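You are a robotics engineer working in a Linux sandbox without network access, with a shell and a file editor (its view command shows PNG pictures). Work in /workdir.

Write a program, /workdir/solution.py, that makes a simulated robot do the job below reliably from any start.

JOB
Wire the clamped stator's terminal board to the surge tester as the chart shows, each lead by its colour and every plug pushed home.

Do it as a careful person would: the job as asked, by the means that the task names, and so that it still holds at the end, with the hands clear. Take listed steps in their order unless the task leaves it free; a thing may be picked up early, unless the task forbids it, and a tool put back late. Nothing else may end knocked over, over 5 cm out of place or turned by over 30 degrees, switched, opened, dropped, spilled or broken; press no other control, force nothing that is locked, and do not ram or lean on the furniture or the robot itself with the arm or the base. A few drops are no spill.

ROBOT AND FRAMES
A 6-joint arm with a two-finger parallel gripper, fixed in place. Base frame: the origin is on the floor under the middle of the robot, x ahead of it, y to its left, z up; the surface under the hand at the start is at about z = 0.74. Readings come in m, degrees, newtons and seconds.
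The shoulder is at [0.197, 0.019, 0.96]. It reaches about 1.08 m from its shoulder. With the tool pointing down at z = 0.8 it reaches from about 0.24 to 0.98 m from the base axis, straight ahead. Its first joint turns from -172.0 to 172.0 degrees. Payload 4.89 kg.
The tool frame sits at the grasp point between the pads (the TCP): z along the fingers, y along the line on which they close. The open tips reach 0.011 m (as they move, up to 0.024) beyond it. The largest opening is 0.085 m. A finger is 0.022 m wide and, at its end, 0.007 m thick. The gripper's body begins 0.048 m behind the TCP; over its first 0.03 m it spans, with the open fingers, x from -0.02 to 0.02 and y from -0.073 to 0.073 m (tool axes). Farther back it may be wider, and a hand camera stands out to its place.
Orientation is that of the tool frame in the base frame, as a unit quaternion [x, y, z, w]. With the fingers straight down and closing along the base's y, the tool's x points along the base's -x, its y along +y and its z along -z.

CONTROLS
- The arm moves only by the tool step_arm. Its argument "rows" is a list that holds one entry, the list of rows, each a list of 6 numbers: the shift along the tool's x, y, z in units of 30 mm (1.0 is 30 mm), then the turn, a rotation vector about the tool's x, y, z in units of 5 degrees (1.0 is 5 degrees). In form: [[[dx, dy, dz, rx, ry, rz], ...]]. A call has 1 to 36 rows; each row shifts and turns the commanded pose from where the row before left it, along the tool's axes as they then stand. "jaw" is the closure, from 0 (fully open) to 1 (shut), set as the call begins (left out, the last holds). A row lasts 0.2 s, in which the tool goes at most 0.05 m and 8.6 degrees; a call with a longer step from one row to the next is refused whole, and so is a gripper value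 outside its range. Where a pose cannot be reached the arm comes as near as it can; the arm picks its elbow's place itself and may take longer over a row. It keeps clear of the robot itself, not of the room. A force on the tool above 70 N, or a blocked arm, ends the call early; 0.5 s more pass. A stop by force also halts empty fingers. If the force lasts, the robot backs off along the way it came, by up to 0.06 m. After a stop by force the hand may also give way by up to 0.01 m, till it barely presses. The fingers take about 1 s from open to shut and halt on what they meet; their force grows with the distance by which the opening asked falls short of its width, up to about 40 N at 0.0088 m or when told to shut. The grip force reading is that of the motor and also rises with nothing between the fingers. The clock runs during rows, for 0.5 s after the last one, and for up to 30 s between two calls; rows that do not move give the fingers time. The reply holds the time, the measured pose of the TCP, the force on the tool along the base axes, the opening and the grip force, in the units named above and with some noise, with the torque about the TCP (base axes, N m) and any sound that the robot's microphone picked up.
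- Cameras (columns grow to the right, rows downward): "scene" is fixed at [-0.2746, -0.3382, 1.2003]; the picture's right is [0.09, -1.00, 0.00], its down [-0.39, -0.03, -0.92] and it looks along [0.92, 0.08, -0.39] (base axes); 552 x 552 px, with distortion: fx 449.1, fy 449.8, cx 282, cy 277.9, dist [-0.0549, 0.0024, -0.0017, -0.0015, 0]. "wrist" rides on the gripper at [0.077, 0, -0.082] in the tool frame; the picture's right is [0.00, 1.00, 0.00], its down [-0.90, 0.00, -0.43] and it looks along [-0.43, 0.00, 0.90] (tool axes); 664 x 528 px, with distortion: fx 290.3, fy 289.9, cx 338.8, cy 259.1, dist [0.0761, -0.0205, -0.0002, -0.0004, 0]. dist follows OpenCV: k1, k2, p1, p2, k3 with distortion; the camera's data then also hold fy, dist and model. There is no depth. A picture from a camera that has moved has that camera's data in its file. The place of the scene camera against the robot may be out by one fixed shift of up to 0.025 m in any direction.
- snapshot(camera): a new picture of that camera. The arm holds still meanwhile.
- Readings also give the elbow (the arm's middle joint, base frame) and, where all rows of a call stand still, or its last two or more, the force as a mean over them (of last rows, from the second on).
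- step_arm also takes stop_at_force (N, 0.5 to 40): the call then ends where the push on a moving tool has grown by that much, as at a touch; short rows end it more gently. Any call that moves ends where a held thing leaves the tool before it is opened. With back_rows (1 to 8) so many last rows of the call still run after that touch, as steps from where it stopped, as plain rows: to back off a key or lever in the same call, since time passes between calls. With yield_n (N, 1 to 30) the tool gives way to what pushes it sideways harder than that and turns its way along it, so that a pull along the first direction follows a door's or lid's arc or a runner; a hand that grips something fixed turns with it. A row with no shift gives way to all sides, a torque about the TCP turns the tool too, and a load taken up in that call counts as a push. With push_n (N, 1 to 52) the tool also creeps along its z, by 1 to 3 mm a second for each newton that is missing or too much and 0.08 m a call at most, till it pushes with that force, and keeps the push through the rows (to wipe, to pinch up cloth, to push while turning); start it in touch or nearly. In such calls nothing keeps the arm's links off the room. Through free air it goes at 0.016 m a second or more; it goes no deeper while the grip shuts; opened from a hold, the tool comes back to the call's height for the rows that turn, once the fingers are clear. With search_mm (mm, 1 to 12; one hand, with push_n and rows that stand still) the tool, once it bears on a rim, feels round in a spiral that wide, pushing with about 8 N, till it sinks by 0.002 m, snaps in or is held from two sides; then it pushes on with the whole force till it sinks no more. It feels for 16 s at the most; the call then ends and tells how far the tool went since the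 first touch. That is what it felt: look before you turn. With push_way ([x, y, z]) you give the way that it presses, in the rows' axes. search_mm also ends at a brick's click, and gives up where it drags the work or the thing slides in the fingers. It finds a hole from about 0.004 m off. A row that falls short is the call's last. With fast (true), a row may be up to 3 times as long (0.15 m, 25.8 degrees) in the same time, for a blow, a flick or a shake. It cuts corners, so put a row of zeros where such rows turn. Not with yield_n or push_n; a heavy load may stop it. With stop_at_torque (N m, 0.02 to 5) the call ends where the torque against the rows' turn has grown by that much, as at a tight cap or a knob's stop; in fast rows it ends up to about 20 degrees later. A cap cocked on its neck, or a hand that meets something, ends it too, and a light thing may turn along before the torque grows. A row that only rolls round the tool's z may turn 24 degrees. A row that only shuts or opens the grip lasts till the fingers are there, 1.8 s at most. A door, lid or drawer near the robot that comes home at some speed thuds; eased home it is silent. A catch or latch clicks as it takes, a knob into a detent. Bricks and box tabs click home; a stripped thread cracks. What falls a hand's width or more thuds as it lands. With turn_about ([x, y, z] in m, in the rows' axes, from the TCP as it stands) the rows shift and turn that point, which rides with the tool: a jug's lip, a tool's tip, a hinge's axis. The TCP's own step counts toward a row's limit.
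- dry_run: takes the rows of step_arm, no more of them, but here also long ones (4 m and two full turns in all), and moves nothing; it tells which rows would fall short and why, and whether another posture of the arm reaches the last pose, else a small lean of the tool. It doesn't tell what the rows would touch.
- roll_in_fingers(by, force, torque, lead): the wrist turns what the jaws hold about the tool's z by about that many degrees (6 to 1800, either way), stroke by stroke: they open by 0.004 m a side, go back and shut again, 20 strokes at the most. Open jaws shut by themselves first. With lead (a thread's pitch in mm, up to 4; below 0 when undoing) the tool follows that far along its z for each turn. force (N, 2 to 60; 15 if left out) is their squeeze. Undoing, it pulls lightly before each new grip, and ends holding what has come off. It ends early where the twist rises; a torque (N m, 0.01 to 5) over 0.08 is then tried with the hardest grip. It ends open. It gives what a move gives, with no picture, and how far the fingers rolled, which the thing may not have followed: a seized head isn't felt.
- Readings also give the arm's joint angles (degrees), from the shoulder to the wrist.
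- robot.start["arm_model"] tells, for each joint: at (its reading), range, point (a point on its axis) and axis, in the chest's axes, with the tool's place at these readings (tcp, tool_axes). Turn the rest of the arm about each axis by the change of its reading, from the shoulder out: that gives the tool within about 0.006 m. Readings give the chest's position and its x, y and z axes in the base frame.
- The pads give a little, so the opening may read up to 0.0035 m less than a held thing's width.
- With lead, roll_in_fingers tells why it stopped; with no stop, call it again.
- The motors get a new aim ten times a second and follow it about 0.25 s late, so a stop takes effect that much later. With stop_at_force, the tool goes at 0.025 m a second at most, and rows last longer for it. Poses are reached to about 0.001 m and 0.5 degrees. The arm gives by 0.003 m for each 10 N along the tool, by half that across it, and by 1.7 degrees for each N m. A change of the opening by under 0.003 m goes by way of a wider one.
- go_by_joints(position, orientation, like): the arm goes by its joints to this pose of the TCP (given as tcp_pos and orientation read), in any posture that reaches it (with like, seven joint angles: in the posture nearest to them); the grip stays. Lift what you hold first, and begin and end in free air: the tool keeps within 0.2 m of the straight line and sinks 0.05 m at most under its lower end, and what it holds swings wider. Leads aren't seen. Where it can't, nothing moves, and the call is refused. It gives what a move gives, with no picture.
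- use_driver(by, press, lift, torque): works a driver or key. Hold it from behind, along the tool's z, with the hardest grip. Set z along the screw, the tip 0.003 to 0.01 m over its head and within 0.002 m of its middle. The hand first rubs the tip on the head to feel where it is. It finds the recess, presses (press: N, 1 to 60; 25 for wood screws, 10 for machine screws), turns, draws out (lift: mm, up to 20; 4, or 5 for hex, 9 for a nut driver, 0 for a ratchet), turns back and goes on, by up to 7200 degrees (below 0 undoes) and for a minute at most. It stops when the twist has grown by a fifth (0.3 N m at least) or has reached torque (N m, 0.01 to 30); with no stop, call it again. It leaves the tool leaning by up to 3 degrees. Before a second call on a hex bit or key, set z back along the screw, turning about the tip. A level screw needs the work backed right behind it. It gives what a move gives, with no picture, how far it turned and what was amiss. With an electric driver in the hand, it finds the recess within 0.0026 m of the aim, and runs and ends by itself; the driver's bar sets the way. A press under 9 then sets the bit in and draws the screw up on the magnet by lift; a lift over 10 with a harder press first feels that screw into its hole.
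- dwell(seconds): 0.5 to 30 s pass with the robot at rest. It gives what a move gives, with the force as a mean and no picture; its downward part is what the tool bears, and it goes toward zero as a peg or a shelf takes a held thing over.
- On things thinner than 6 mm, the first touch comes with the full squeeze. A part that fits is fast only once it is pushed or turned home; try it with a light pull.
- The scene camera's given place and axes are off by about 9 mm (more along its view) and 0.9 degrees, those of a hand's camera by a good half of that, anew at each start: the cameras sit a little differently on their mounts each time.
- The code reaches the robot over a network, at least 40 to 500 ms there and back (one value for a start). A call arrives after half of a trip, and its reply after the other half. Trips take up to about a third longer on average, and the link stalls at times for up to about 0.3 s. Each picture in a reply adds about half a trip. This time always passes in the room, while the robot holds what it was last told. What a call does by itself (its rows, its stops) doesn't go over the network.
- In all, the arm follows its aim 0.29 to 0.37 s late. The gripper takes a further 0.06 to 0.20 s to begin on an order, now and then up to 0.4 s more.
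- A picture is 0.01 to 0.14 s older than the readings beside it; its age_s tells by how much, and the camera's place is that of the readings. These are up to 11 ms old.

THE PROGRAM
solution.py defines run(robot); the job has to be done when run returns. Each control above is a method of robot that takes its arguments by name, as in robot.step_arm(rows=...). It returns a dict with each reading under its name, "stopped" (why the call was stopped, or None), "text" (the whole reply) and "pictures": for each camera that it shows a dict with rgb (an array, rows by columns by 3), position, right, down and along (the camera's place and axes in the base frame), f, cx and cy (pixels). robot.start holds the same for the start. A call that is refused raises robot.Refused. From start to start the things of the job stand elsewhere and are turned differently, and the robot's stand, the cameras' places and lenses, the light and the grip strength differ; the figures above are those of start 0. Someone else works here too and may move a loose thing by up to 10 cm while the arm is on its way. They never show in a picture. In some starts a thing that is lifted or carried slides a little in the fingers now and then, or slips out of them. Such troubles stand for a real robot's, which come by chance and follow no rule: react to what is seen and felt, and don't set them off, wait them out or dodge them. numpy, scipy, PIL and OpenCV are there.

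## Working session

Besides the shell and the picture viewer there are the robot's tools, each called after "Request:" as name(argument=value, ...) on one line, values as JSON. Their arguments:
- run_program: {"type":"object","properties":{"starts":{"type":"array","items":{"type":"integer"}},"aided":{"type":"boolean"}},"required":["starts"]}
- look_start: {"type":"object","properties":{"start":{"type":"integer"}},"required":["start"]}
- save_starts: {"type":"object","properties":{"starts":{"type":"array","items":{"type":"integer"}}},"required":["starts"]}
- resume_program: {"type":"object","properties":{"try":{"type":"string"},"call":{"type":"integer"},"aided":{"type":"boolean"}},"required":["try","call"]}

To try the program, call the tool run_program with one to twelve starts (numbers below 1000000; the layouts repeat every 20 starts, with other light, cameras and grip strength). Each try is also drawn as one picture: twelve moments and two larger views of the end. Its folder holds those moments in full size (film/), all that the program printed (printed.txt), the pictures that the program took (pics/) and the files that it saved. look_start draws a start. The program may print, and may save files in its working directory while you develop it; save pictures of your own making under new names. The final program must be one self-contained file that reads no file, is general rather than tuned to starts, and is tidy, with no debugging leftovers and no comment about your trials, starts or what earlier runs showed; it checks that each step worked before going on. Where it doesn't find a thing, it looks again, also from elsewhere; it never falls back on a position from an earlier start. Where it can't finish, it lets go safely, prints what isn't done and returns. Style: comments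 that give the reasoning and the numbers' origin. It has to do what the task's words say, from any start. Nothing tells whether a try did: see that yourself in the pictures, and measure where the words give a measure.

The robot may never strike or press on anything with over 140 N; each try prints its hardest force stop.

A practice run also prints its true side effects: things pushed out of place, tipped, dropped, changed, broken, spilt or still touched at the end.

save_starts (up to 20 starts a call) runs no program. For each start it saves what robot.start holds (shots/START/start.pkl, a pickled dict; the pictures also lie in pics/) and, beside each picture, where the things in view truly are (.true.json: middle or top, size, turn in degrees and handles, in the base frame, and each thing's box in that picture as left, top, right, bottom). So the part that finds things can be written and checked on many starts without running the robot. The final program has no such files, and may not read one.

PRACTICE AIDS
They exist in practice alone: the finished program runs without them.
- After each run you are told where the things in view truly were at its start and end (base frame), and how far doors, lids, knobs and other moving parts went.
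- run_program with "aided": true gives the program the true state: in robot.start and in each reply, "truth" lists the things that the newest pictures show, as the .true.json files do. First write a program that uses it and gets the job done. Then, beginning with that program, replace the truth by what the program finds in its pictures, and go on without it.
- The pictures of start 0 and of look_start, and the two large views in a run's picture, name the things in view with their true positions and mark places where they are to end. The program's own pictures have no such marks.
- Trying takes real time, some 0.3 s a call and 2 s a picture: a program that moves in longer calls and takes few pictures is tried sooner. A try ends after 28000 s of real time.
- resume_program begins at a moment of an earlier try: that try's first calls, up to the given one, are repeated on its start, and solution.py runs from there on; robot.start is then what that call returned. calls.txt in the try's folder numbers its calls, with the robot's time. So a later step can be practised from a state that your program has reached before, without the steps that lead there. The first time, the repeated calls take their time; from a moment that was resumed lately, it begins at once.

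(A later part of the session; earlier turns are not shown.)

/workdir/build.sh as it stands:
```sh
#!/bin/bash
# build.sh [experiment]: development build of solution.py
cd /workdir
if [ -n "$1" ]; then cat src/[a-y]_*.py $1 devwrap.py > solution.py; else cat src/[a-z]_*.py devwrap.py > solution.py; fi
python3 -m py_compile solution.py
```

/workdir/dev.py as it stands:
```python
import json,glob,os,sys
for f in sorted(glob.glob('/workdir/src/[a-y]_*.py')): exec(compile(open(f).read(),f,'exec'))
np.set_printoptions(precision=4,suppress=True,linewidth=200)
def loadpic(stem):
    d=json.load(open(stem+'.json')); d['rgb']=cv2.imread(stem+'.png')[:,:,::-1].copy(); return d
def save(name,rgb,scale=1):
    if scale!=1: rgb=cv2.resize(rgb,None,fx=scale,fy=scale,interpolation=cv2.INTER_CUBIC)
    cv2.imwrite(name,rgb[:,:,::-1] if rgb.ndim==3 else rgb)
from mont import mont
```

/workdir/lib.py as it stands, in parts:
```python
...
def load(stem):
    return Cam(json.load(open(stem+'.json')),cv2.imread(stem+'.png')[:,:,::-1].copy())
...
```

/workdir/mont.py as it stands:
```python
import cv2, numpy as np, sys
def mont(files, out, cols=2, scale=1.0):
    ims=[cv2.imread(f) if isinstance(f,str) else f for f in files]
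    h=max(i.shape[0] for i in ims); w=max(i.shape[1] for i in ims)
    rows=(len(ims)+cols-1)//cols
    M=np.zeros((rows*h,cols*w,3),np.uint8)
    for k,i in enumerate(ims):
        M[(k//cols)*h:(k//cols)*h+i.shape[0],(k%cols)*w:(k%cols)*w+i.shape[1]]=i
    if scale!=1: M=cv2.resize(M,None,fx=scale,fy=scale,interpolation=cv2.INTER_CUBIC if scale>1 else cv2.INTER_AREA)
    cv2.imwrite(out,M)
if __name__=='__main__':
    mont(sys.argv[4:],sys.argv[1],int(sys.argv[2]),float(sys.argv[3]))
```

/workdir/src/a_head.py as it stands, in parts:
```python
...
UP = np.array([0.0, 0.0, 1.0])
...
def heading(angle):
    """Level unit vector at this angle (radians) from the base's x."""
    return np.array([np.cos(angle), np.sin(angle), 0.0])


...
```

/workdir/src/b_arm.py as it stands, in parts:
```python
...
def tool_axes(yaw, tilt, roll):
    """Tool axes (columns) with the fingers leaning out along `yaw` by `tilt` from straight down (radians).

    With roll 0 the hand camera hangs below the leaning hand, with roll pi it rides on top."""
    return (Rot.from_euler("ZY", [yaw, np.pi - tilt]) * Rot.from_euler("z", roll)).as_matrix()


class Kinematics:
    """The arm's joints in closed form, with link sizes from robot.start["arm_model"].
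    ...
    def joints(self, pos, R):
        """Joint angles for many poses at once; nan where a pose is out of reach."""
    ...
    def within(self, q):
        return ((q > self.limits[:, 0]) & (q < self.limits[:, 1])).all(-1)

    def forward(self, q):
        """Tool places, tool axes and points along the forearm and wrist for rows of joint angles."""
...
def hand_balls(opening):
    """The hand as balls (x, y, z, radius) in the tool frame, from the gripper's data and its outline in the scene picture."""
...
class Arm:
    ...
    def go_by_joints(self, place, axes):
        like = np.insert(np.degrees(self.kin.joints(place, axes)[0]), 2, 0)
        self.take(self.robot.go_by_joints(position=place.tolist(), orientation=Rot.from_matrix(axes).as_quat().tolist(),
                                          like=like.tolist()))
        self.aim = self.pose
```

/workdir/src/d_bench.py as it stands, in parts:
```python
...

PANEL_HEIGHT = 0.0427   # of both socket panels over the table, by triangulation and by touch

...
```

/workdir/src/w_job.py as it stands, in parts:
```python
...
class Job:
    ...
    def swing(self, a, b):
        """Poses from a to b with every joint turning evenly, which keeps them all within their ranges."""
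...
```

```bash
cd /workdir; for R in $(ls -d runs/* | tail -6); do echo $R; cat $R/printed.txt | cut -c1-400; done; ls $R $R/pics;  python3 mont.py v/a.png 7 0.42 $(for R in $(ls -d runs/* | tail -6); do ls $R/pics/*wrist.png | tail -n 7; done)
```

```text
runs/006_start1
[9 p4 t18.0] survey 48 0.0786 [ 0.0001  0.0005  0.0074 -0.0082  0.0056 -0.0023] [array([ 0.7511, -0.0835,  0.7806, -0.7899]), array([ 0.6191, -0.2145,  0.7805, -0.7897])]
runs/006_start14
[9 p4 t18.0] survey 47 0.1031 [-0.006  -0.0005  0.0028 -0.0033  0.0028  0.0111] [array([ 0.4411,  0.4726,  0.7808, -0.005 ]), array([ 0.4402,  0.2866,  0.7807, -0.0044])]
runs/006_start15
[9 p4 t18.8] survey 47 0.0752 [0.0002 0.0009 0.0047 0.0029 0.0046 0.0014] [array([ 0.7522, -0.0828,  0.7805, -0.7886]), array([ 0.6203, -0.2138,  0.7804, -0.7886])]
runs/006_start17
[9 p4 t18.8] survey 44 0.1506 [ 0.0033 -0.0011 -0.0121 -0.0074 -0.004   0.0091] [array([ 0.4227, -0.4398,  0.7804, -1.5775]), array([ 0.2367, -0.4386,  0.7802, -1.578 ])]
   [14] t=31.0 None ["out of reach, approached as far as the arm can: row 17 (row 17: the arm would meet the robot's body; short by 0.004 m and 0.0 degrees)"]
Traceback (most recent call last):
  File "solution.py", line 544, in run
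    _run(_SPY)
    ~~~~^^^^^^
  File "solution.py", line 509, in run
    J.look_at(b.at(0.05,-0.33),0.33,yaw=b.yaw)
    ~~~~~~~~~^^^^^^^^^^^^^^^^^^^^^^^^^^^^^^^^^
  File "solution.py", line 466, in look_at
    self.travel(self.viewpoint(target, distance, **how), opening=0.085)
    ~~~~~~~~~~~^^^^^^^^^^^^^^^^^^^^^^^^^^^^^^^^^^^^^^^^^^^^^^^^^^^^^^^^
  File "solution.py", line 446, in travel
    raise Trouble(f"the arm was stopped on its way: {self.arm.reading['stopped'] or 'out of reach'}")
<run_path>.Trouble: the arm was stopped on its way: out of reach
runs/006_start3
[9 p4 t18.0] survey 48 0.0662 [-0.0007  0.0018  0.0032 -0.0041 -0.0071 -0.0039] [array([ 0.6808, -0.1538,  0.7806, -0.7858]), array([ 0.5491, -0.2852,  0.7807, -0.7855])]
runs/006_start9
   [8] t=18.2 None ["out of reach, approached as far as the arm can: row 7 (row 7: the arm would meet the robot's body; short by 0.007 m and 0.0 degrees)"]
Traceback (most recent call last):
  File "solution.py", line 544, in run
    _run(_SPY)
    ~~~~^^^^^^
  File "solution.py", line 506, in run
    J=Job(robot); J.survey(); b=J.bench
                  ~~~~~~~~^^
  File "solution.py", line 496, in survey
    views.append(self.look_at(bench.at(0, v, PANEL_HEIGHT), distance, yaw=bench.yaw + turn, lean=lean, roll=roll))
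                 ~~~~~~~~~~~~^^^^^^^^^^^^^^^^^^^^^^^^^^^^^^^^^^^^^^^^^^^^^^^^^^^^^^^^^^^^^^^^^^^^^^^^^^^^^^^^^^^^
  File "solution.py", line 466, in look_at
    self.travel(self.viewpoint(target, distance, **how), opening=0.085)
    ~~~~~~~~~~~^^^^^^^^^^^^^^^^^^^^^^^^^^^^^^^^^^^^^^^^^^^^^^^^^^^^^^^^
  File "solution.py", line 446, in travel
    raise Trouble(f"the arm was stopped on its way: {self.arm.reading['stopped'] or 'out of reach'}")
<run_path>.Trouble: the arm was stopped on its way: out of reach
runs/006_start9:
calls.txt
film
film.png
log.jsonl
pics
printed.txt
solution.py

runs/006_start9/pics:
000_scene.json
000_scene.png
000_wrist.json
000_wrist.png
004_wrist.json
004_wrist.png
007_wrist.json
007_wrist.png
009_wrist.json
009_wrist.png
```

View /workdir/v/a.png

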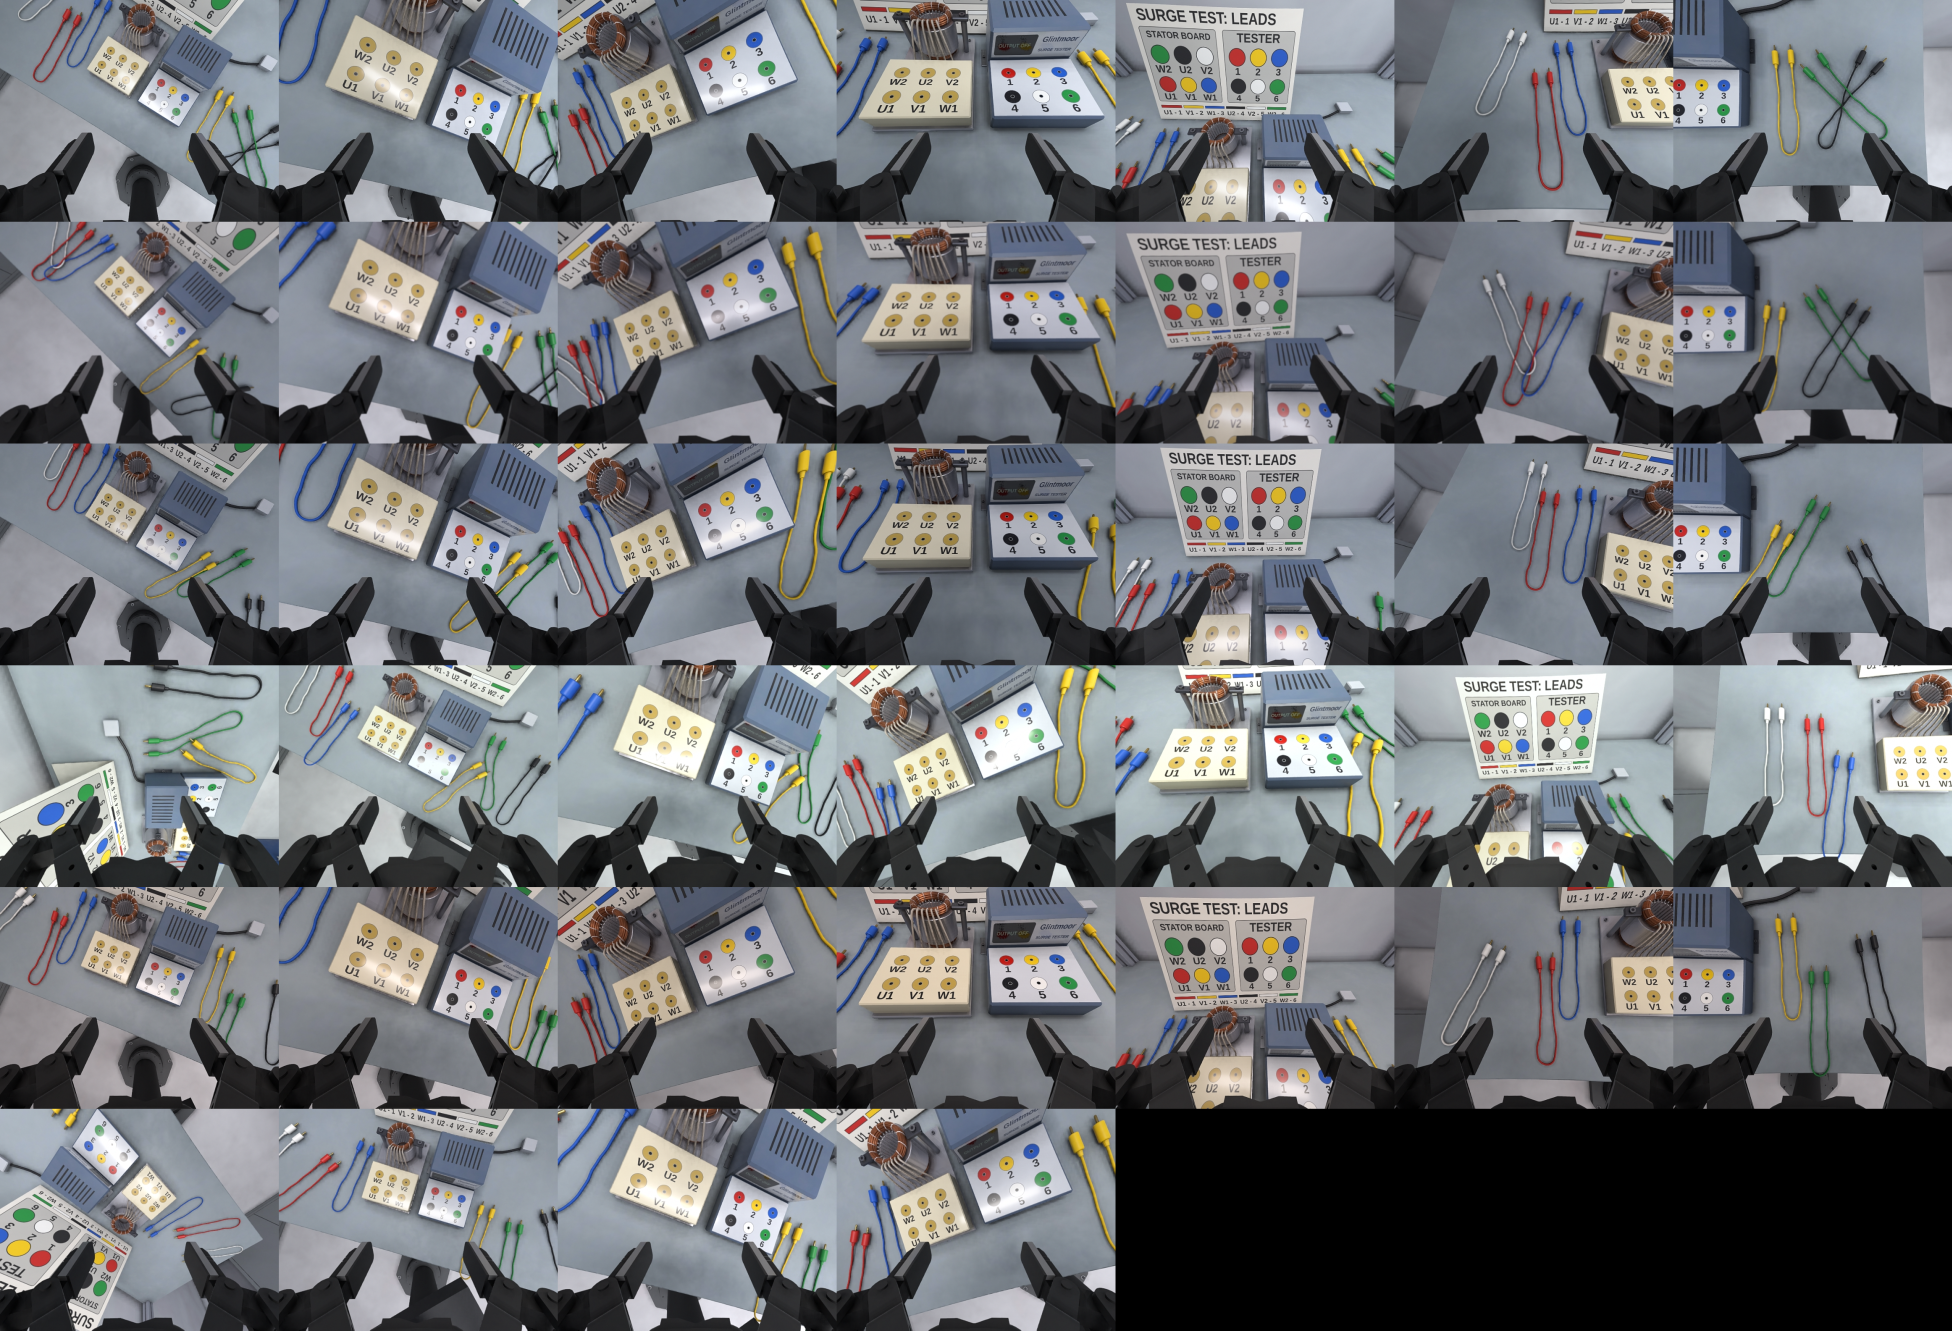

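```bash
cd /workdir; sed -i 's/^PANEL_HEIGHT = 0.0427 /PANEL_HEIGHT = 0.0405 /' src/d_bench.py; for s in 9 17; do tail -1 runs/006_start$s/log.jsonl | python3 -c "
import json,sys
r=json.loads(sys.stdin.read()); print(r['tcp_pos'],r['joint angles'],r['elbow'],r['nrows'],[k for k in r])"; done; python3 mont.py v/a.png 3 1 runs/006_start9/film/11* runs/006_start17/film/11* shots/15/pics/000_scene.png
cat > exp4.py <<'E'
def run(robot):
    J=Job(robot); K=J.kin; A=J.arm
    A.go_by_joints(np.r_[K.base[:2], 1.13] + 0.42 * heading(-0.5), tool_axes(-0.5, 0.8, np.pi))
    rng=np.random.default_rng(0); out=[]
    while len(out)<220:
        az=rng.uniform(-1.9,1.0)
        p=np.r_[K.base[:2],rng.uniform(0.77,1.1)]+rng.uniform(0.25,0.5)*heading(az)
        R=tool_axes(az+rng.uniform(-1.2,1.2),rng.uniform(0.3,1.1),rng.uniform(-np.pi,np.pi))
        q=K.joints(p,R)
        if not K.within(q)[0] or np.degrees(q[0,2])<115: continue
        path=J.swing(A.aim,(p,R)); path=path[::-1][::max(1,len(path)//12)][::-1]
        rows=[];here,axes=A.aim
        for pl,new in path:
            rows.append([float(v) for v in np.r_[axes.T @ (pl - here) / 0.03, np.degrees(Rot.from_matrix(axes.T @ new).as_rotvec()) / 5]]); here,axes=pl,new
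        try: t=robot._r.dry_run(rows=[rows])['text']
        except robot.Refused as e: t='refused '+str(e)
        out.append(dict(q=np.degrees(q[0]).round(1).tolist(),p=p.tolist(),R=R.tolist(),n=len(rows),t=t))
    _json.dump(out,open('dry.json','w'))
E
./build.sh exp4.py
```

```text
[0.3869, -0.1242, 0.8844] [-40.2, -13.4, 0.0, 147.5, 10.8, -94.2, 2.7] [-0.009, 0.072, 1.3747] 11 ['stopped', 'time_s', 'tcp_pos', 'orientation', 'wrist_force', 'wrist_torque', 'width', 'gripper_force', 'joint angles', 'elbow', 'out of reach, approached as far as the arm can', "joints allow a turn about the tool's z of", 'chest position', 'chest axes', 'truth', 'call', 'name', 'kw', 'nrows', 'extra']
[0.0536, -0.4398, 0.9625] [-114.5, 6.9, 0.0, 107.4, -44.1, -79.9, -22.3] [0.0454, -0.0483, 1.3813] 22 ['stopped', 'time_s', 'tcp_pos', 'orientation', 'wrist_force', 'wrist_torque', 'width', 'gripper_force', 'joint angles', 'elbow', 'out of reach, approached as far as the arm can', "joints allow a turn about the tool's z of", 'chest position', 'chest axes', 'truth', 'call', 'name', 'kw', 'nrows', 'extra']
```

View /workdir/v/a.png

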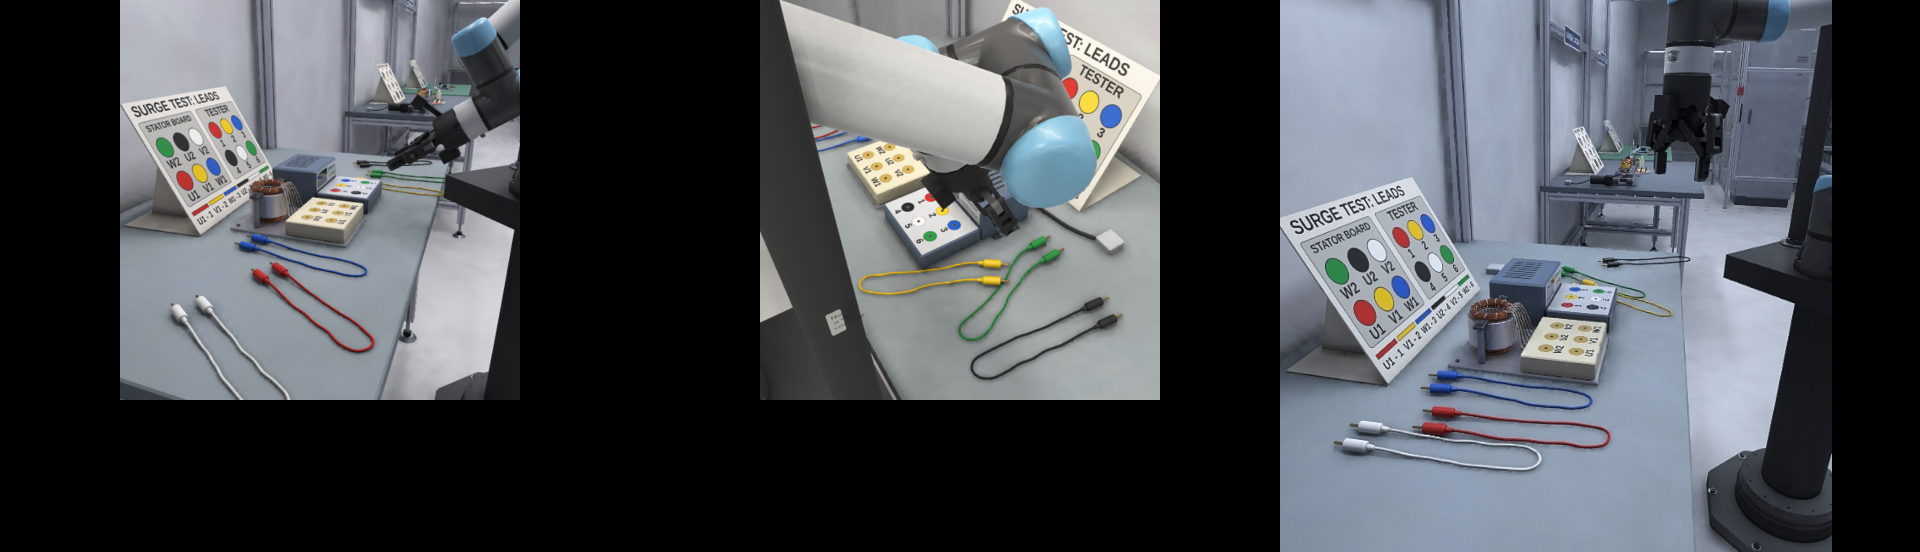

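Request:
run_program(starts=[9])

```text
start 9: the program ran to its end; ended at 46 s after 221 calls; force stops 0; side effects: none; picture: runs/007_start9/film.png
truly, at the start (base frame, m): red test lead middle [0.684, 0.123, 0.743]; red plug middle [0.734, -0.008, 0.747], turned -167.0 degrees; red plug middle [0.697, -0.017, 0.747], turned -167.0 degrees; yellow test lead middle [0.225, -0.298, 0.743]; yellow plug middle [0.333, -0.387, 0.747], turned -137.0 degrees; yellow plug middle [0.305, -0.413, 0.747], turned -137.0 degrees; blue test lead middle [0.624, -0.029, 0.743]; blue plug middle [0.723, -0.128, 0.747], turned -143.0 degrees; blue plug middle [0.692, -0.151, 0.747], turned -143.0 degrees; black test lead middle [0.072, -0.533, 0.743]; black plug middle [0.211, -0.551, 0.747], turned -105.0 degrees; black plug middle [0.201, -0.588, 0.747], turned -105.0 degrees; white test lead middle [0.825, 0.178, 0.743]; white plug middle [0.873, 0.046, 0.747], turned -168.0 degrees; white plug middle [0.836, 0.038, 0.747], turned -168.0 degrees; green test lead middle [0.122, -0.363, 0.743]
truly, at the end (base frame, m): red test lead middle [0.684, 0.123, 0.743]; red plug middle [0.734, -0.008, 0.747], turned -167.0 degrees; red plug middle [0.697, -0.017, 0.747], turned -167.0 degrees; yellow test lead middle [0.225, -0.298, 0.743]; blue test lead middle [0.624, -0.029, 0.743]; blue plug middle [0.723, -0.128, 0.747], turned -143.0 degrees; blue plug middle [0.692, -0.151, 0.747], turned -143.0 degrees; black test lead middle [0.072, -0.533, 0.743]; black plug middle [0.211, -0.551, 0.747], turned -105.0 degrees; black plug middle [0.201, -0.588, 0.747], turned -105.0 degrees; white test lead middle [0.825, 0.178, 0.743]; white plug middle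 [0.873, 0.046, 0.747], turned -168.0 degrees; white plug middle [0.836, 0.038, 0.747], turned -168.0 degrees; green test lead middle [0.122, -0.363, 0.743]; green plug middle [0.241, -0.437, 0.747], turned -130.0 degrees; green plug middle [0.216, -0.467, 0.747], turned -130.0 degrees
```

```bash
cd /workdir; python3 - <<'E'
from dev import *
import re,collections
D=json.load(open('runs/007_start9/dry.json'))
print(collections.Counter(re.sub(r'[-\d.]+','#',d['t'])[:230] for d in D).most_common(5))
bad=[d for d in D if 'meet' in d['t'] or 'short' in d['t']]
print(len(bad))
for d in sorted(bad,key=lambda d:d['q'][0])[:60:2]: print(d['q'],np.round(d['p'],2),d['n'],re.findall(r'rows? [\d, to-]+|meet [a-z\' ]+',d['t'])[:3])
E
```

```text
[('every row is in reach', 156), ("would fall short: row #, # (row #: the arm would meet the robot's body; short by # m and # degrees; no clear posture reaches the last pose from here; it does with the tool turned by [#, #, #] degrees about the base axes)", 9), ("would fall short: row #, #, # (row #: the arm would meet the robot's body; short by # m and # degrees; no clear posture reaches the last pose from here; it does with the tool turned by [#, #, #] degrees about the base axes)", 8), ("would fall short: row #, #, #, #, #, #, # (row #: the arm would meet the robot's body; short by # m and # degrees; no clear posture reaches the last pose from here; it does with the tool turned by [#, #, #] degrees about the base ", 7), ("would fall short: row # (row #: the arm would meet the robot's body; short by # m and # degrees; no clear posture reaches the last pose from here; it does with the tool turned by [#, #, #] degrees about the base axes)", 5)]
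64
[-161.2, -12.4, 143.5, -17.8, -50.8, 9.1] [-0.05 -0.34  0.9 ] 13 ['row 7, 8, 9, 10, 11, 12, 13 ', 'row 7', "meet the robot's body"]
[-157.9, -12.2, 149.0, -29.5, -55.8, 62.8] [ 0.04 -0.3   0.87] 13 ['row 7, 8, 9, 10, 11, 12, 13 ', 'row 7', "meet the robot's body"]
[-155.6, -1.2, 133.4, -43.7, -54.6, 92.8] [-0.01 -0.33  0.92] 15 ['row 8, 9, 10, 11, 12, 13, 14, 15 ', 'row 8', "meet the robot's body"]
[-154.0, -5.0, 121.7, -40.0, -46.0, 152.9] [-0.07 -0.4   1.01] 13 ['row 7, 8, 9, 10, 11, 12, 13 ', 'row 7', "meet the robot's body"]
[-150.9, 26.8, 131.7, 6.9, -32.0, -145.2] [-0.04 -0.45  0.81] 13 ['row 9, 10, 11, 12, 13 ', 'row 9', "meet the robot's body"]
[-143.6, 31.8, 136.9, -15.8, -44.8, 20.2] [ 0.09 -0.36  0.77] 14 ['row 10, 11, 12, 13, 14 ', 'row 10', "meet the robot's body"]
[-140.3, 25.9, 130.7, -39.2, -45.2, -13.2] [ 0.1  -0.36  0.84] 14 ['row 10, 11, 12, 13, 14 ', 'row 10', "meet the robot's body"]
[-139.4, -24.4, 130.1, -47.7, -43.0, 115.6] [ 0.12 -0.36  1.05] 14 ['row 9, 10, 11, 12, 13, 14 ', 'row 9', "meet the robot's body"]
[-138.9, 10.9, 115.5, -48.5, -46.1, -35.7] [ 0.02 -0.43  0.96] 13 ['row 10, 11, 12, 13 ', 'row 10', "meet the robot's body"]
[-136.6, 5.6, 129.4, -54.4, -52.3, 94.7] [ 0.12 -0.33  0.93] 12 ['row 9, 10, 11, 12 ', 'row 9', "meet the robot's body"]
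[-134.8, 42.6, 119.5, -33.7, -33.4, 74.8] [ 0.1  -0.43  0.8 ] 13 ['row 9, 10, 11, 12, 13 ', 'row 9', "meet the robot's body"]
[-130.5, 3.1, 128.0, -32.4, -61.5, 31.4] [ 0.07 -0.38  0.89] 18 ['row 14, 15, 16, 17, 18 ', 'row 14', "meet the robot's body"]
[-129.8, 28.4, 138.2, -31.8, -68.0, -116.9] [ 0.15 -0.24  0.77] 16 ['row 13, 14, 15, 16 ', 'row 13', "meet the robot's body"]
[-128.9, -9.3, 124.6, -7.5, -81.0, -68.8] [-0.08 -0.44  1.  ] 17 ['row 12, 13, 14, 15, 16, 17 ', 'row 12', "meet the robot's body"]
[-127.7, -6.6, 131.7, -37.7, -85.4, -76.6] [ 0.03 -0.29  0.9 ] 17 ['row 12, 13, 14, 15, 16, 17 ', 'row 12', "meet the robot's body"]
[-125.5, -5.6, 129.9, -31.6, -74.0, 85.8] [ 0.06 -0.35  0.91] 14 ['row 11, 12, 13, 14 ', 'row 11', "meet the robot's body"]
[-121.1, -26.9, 128.7, -27.7, -55.4, 5.8] [ 0.15 -0.38  1.05] 15 ['row 12, 13, 14, 15 ', 'row 12', "meet the robot's body"]
[-120.1, 15.1, 127.2, 4.6, -96.3, 26.9] [-0.07 -0.43  0.82] 15 ['row 14, 15 ', 'row 14', "meet the robot's body"]
[-119.2, -0.4, 136.8, -23.3, -100.9, 161.4] [ 0.01 -0.27  0.84] 14 ['row 12, 13, 14 ', 'row 12', "meet the robot's body"]
[-118.3, -13.6, 124.4, -44.7, -84.0, -98.6] [ 0.07 -0.32  0.97] 13 ['row 11, 12, 13 ', 'row 11', "meet the robot's body"]
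[-115.5, 3.6, 122.7, -55.6, -70.2, 137.8] [ 0.15 -0.31  0.93] 14 ['row 14 ', 'row 14', "meet the robot's body"]
[-112.0, -5.0, 152.7, -27.2, -59.5, 161.9] [ 0.26 -0.18  0.84] 14 ['row 12, 13, 14 ', 'row 12', "meet the robot's body"]
[-110.7, -7.2, 134.5, -3.0, -86.4, 80.1] [ 0.07 -0.41  0.91] 14 ['row 13, 14 ', 'row 13', "meet the robot's body"]
[-99.4, 12.6, 149.8, 24.4, -123.4, -89.0] [ 0.02 -0.27  0.78] 13 ['row 12, 13 ', 'row 12', "meet the robot's body"]
[-91.6, 20.8, 141.6, 20.5, -131.1, 94.6] [ 0.03 -0.3   0.78] 12 ['row 12 ', 'row 12', "meet the robot's body"]
[-87.0, -32.7, 152.2, -50.0, -62.2, -70.1] [ 0.31 -0.04  0.9 ] 12 ['row 10, 11, 12 ', 'row 10', "meet the robot's body"]
[-77.0, 4.2, 159.1, 11.4, -58.5, 0.7] [ 0.35 -0.09  0.78] 15 ['row 12, 13, 14, 15 ', 'row 12', "meet the robot's body"]
[-50.1, 16.6, 146.5, -60.3, -52.9, -98.7] [0.29 0.16 0.92] 13 ['row 12, 13 ', 'row 12', "meet the robot's body"]
[-38.9, -40.9, 148.9, -31.4, -49.6, -171.5] [0.35 0.14 0.95] 13 ['row 13 ', 'row 13', "meet the robot's body"]
[-33.4, 26.9, 143.8, -56.4, -50.8, -132.3] [0.26 0.21 0.9 ] 14 ['row 13, 14 ', 'row 13', "meet the robot's body"]
```

```bash
cd /workdir; cat > exp4.py <<'E'
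import re
def run(robot):
    J=Job(robot); K=J.kin; A=J.arm
    A.go_by_joints(np.r_[K.base[:2], 1.13] + 0.42 * heading(-0.5), tool_axes(-0.5, 0.8, np.pi))
    q0=K.joints(*A.aim)[0]
    def dry(qs):
        P,Rs,_=K.forward(qs); rows=[];here,axes=A.aim
        for pl,new in zip(P,Rs):
            rows.append([float(v) for v in np.r_[axes.T @ (pl - here) / 0.03, np.degrees(Rot.from_matrix(axes.T @ new).as_rotvec()) / 5]]); here,axes=pl,new
        try: t=robot._r.dry_run(rows=[rows])['text']
        except robot.Refused as e: return 'refused '+str(e)
        m=re.search(r'row (\d+)',t)
        return None if not m else int(m.group(1))-1
    for q2,q3 in ((-10,110),(0,100),(10,100),(20,100),(30,100),(35,110),(40,100),(45,85),(50,70),(60,60)):
        for a,b in ((-100,-150),(60,130)):
            q=np.radians([a,q2,q3,q2+q3-180+50,-90,0]); q1=q.copy(); q1[0]=np.radians(b)
            qs=np.vstack([np.linspace(q0,q,9)[1:-1],np.linspace(q,q1,26)])
            k=dry(qs); print(q2,q3,k if not isinstance(k,int) else np.degrees(qs[k]).round(1))
    rng=np.random.default_rng(0); out=[]
    while len(out)<150:
        az=rng.uniform(-1.3,1.0)
        p=np.r_[K.base[:2],rng.uniform(0.77,1.05)]+rng.uniform(0.15,0.33)*heading(az)
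        R=tool_axes(az+rng.uniform(-1.2,1.2),rng.uniform(0.3,1.1),rng.uniform(-np.pi,np.pi))
        qa=K.joints(p+0.25*heading(az),R)[0]
        qs=K.joints(p+np.linspace(0.25,0,26)[:,None]*heading(az),np.array([R]*26))
        qs=qs[:np.argmin(np.r_[K.within(qs)&(qs[:,0]>np.radians(-104)),False])]
        if len(qs)<12: continue
        qs=np.vstack([np.linspace(q0,qa,10)[1:-1],qs]); k=dry(qs)
        out.append(dict(qs=qs.tolist(),k=k))
    _json.dump(out,open('dry.json','w'))
E
./build.sh exp4.py
```

```text
(no output)
```

Request:
run_program(starts=[9], aided=true)

```text
start 9: the program ran to its end; ended at 36 s after 171 calls; force stops 0; side effects: none; picture: runs/008_start9/film.png
truly, at the start (base frame, m): red test lead middle [0.684, 0.123, 0.743]; red plug middle [0.734, -0.008, 0.747], turned -167.0 degrees; red plug middle [0.697, -0.017, 0.747], turned -167.0 degrees; yellow test lead middle [0.225, -0.298, 0.743]; yellow plug middle [0.333, -0.387, 0.747], turned -137.0 degrees; yellow plug middle [0.305, -0.413, 0.747], turned -137.0 degrees; blue test lead middle [0.624, -0.029, 0.743]; blue plug middle [0.723, -0.128, 0.747], turned -143.0 degrees; blue plug middle [0.692, -0.151, 0.747], turned -143.0 degrees; black test lead middle [0.072, -0.533, 0.743]; black plug middle [0.211, -0.551, 0.747], turned -105.0 degrees; black plug middle [0.201, -0.588, 0.747], turned -105.0 degrees; white test lead middle [0.825, 0.178, 0.743]; white plug middle [0.873, 0.046, 0.747], turned -168.0 degrees; white plug middle [0.836, 0.038, 0.747], turned -168.0 degrees; green test lead middle [0.122, -0.363, 0.743]
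truly, at the end (base frame, m): red test lead middle [0.684, 0.123, 0.743]; red plug middle [0.734, -0.008, 0.747], turned -167.0 degrees; red plug middle [0.697, -0.017, 0.747], turned -167.0 degrees; yellow test lead middle [0.225, -0.298, 0.743]; blue test lead middle [0.624, -0.029, 0.743]; blue plug middle [0.723, -0.128, 0.747], turned -143.0 degrees; blue plug middle [0.692, -0.151, 0.747], turned -143.0 degrees; black test lead middle [0.072, -0.533, 0.743]; black plug middle [0.211, -0.551, 0.747], turned -105.0 degrees; black plug middle [0.201, -0.588, 0.747], turned -105.0 degrees; white test lead middle [0.825, 0.178, 0.743]; white plug middle [0.873, 0.046, 0.747], turned -168.0 degrees; white plug middle [0.836, 0.038, 0.747], turned -168.0 degrees; green test lead middle [0.122, -0.363, 0.743]; green plug middle [0.241, -0.437, 0.747], turned -130.0 degrees; green plug middle [0.216, -0.467, 0.747], turned -130.0 degrees
-10 110 [-110.  -10.  110.  -30.  -90.    0.]
-10 110 [ 93.6 -10.  110.  -30.  -90.    0. ]
0 100 [-116.    0.  100.  -30.  -90.    0.]
0 100 [118.8   0.  100.  -30.  -90.    0. ]
10 100 [-116.   10.  100.  -20.  -90.    0.]
10 100 None
20 100 [-110.   20.  100.  -10.  -90.    0.]
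20 100 None
30 100 [-112.   30.  100.    0.  -90.    0.]
30 100 None
35 110 [-114.   35.  110.   15.  -90.    0.]
35 110 None
40 100 [-118.   40.  100.   10.  -90.    0.]
40 100 None
45 85 [-122.   45.   85.    0.  -90.    0.]
45 85 None
50 70 [-132.   50.   70.  -10.  -90.    0.]
50 70 None
60 60 None
60 60 None
```

```bash
cd /workdir; python3 - <<'E'
from dev import *
import pickle
K=Kinematics(pickle.load(open('shots/9/start.pkl','rb')))
D=json.load(open('runs/008_start9/dry.json'))
def feats(q):
    q=np.array(q); P,R,L=K.forward(q); B=hand_balls(0.085)
    pts=np.concatenate([P[:,None]+np.einsum('nij,kj->nki',R,B[:,:3]),L[:,1:]],1); rad=np.r_[B[:,3],[0.05]*3]
    out=np.c_[np.cos(q[:,0]),np.sin(q[:,0]),0*q[:,0]]; side=np.cross(UP,out)
    a=K.base+0.138*side; d=out*np.sin(q[:,1:2])+UP*np.cos(q[:,1:2])
    t=np.clip(((pts-a[:,None])*d[:,None]).sum(2),0,0.425)
    d1=(np.linalg.norm(pts-a[:,None]-t[...,None]*d[:,None],axis=2)-rad).min(1)
    out=[d1]
    g=np.stack([pts[...,0]-0.21,np.abs(pts[...,1])-0.2,pts[...,2]-0.80],-1)
    out.append((np.linalg.norm(np.maximum(g,0),axis=2)-rad).min(1))
    return np.array(out).T
first=[];ok=[]
for d in D:
    k=d['k']; f=feats(d['qs'])
    if isinstance(k,int): first.append(np.r_[f[k],np.degrees(d['qs'][k][2]),k]); ok+=list(f[:k])
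    else: ok+=list(f)
first=np.array(first);ok=np.array(ok)
print(len(first),np.percentile(ok,[0,1,5],axis=0))
print(first[np.argsort(-first[:,0])][:24].round(3).T)
print(np.percentile(first[:,0],[10,50,75,90]))
E
```

```text
54 [[ 0.0598 -0.018 ]
 [ 0.0823  0.0115]
 [ 0.1099  0.0626]]
[[  0.126   0.12    0.1     0.091   0.089   0.089   0.087   0.085   0.084   0.082   0.082   0.081   0.081   0.081   0.08    0.078   0.077   0.075   0.074   0.074   0.074   0.073   0.072   0.072]
 [ -0.003   0.085  -0.018   0.084   0.115   0.073   0.015   0.058   0.055   0.044   0.032   0.028   0.103   0.1     0.084   0.121   0.07    0.122   0.076   0.111   0.051   0.079   0.102   0.152]
 [144.323 138.278 144.281 152.44  139.317 152.014 150.629 150.225 143.263 150.592 149.232 147.529 147.674 141.89  141.491 147.876 148.817 148.119 143.884 140.261 149.44  144.256 138.957 142.842]
 [ 27.     26.     29.     20.     27.     23.     20.     27.     28.     21.     22.     19.     27.     30.     30.     28.     22.     29.     22.     22.     30.     27.     29.     21.   ]]
[0.0516 0.0706 0.0807 0.0884]
```

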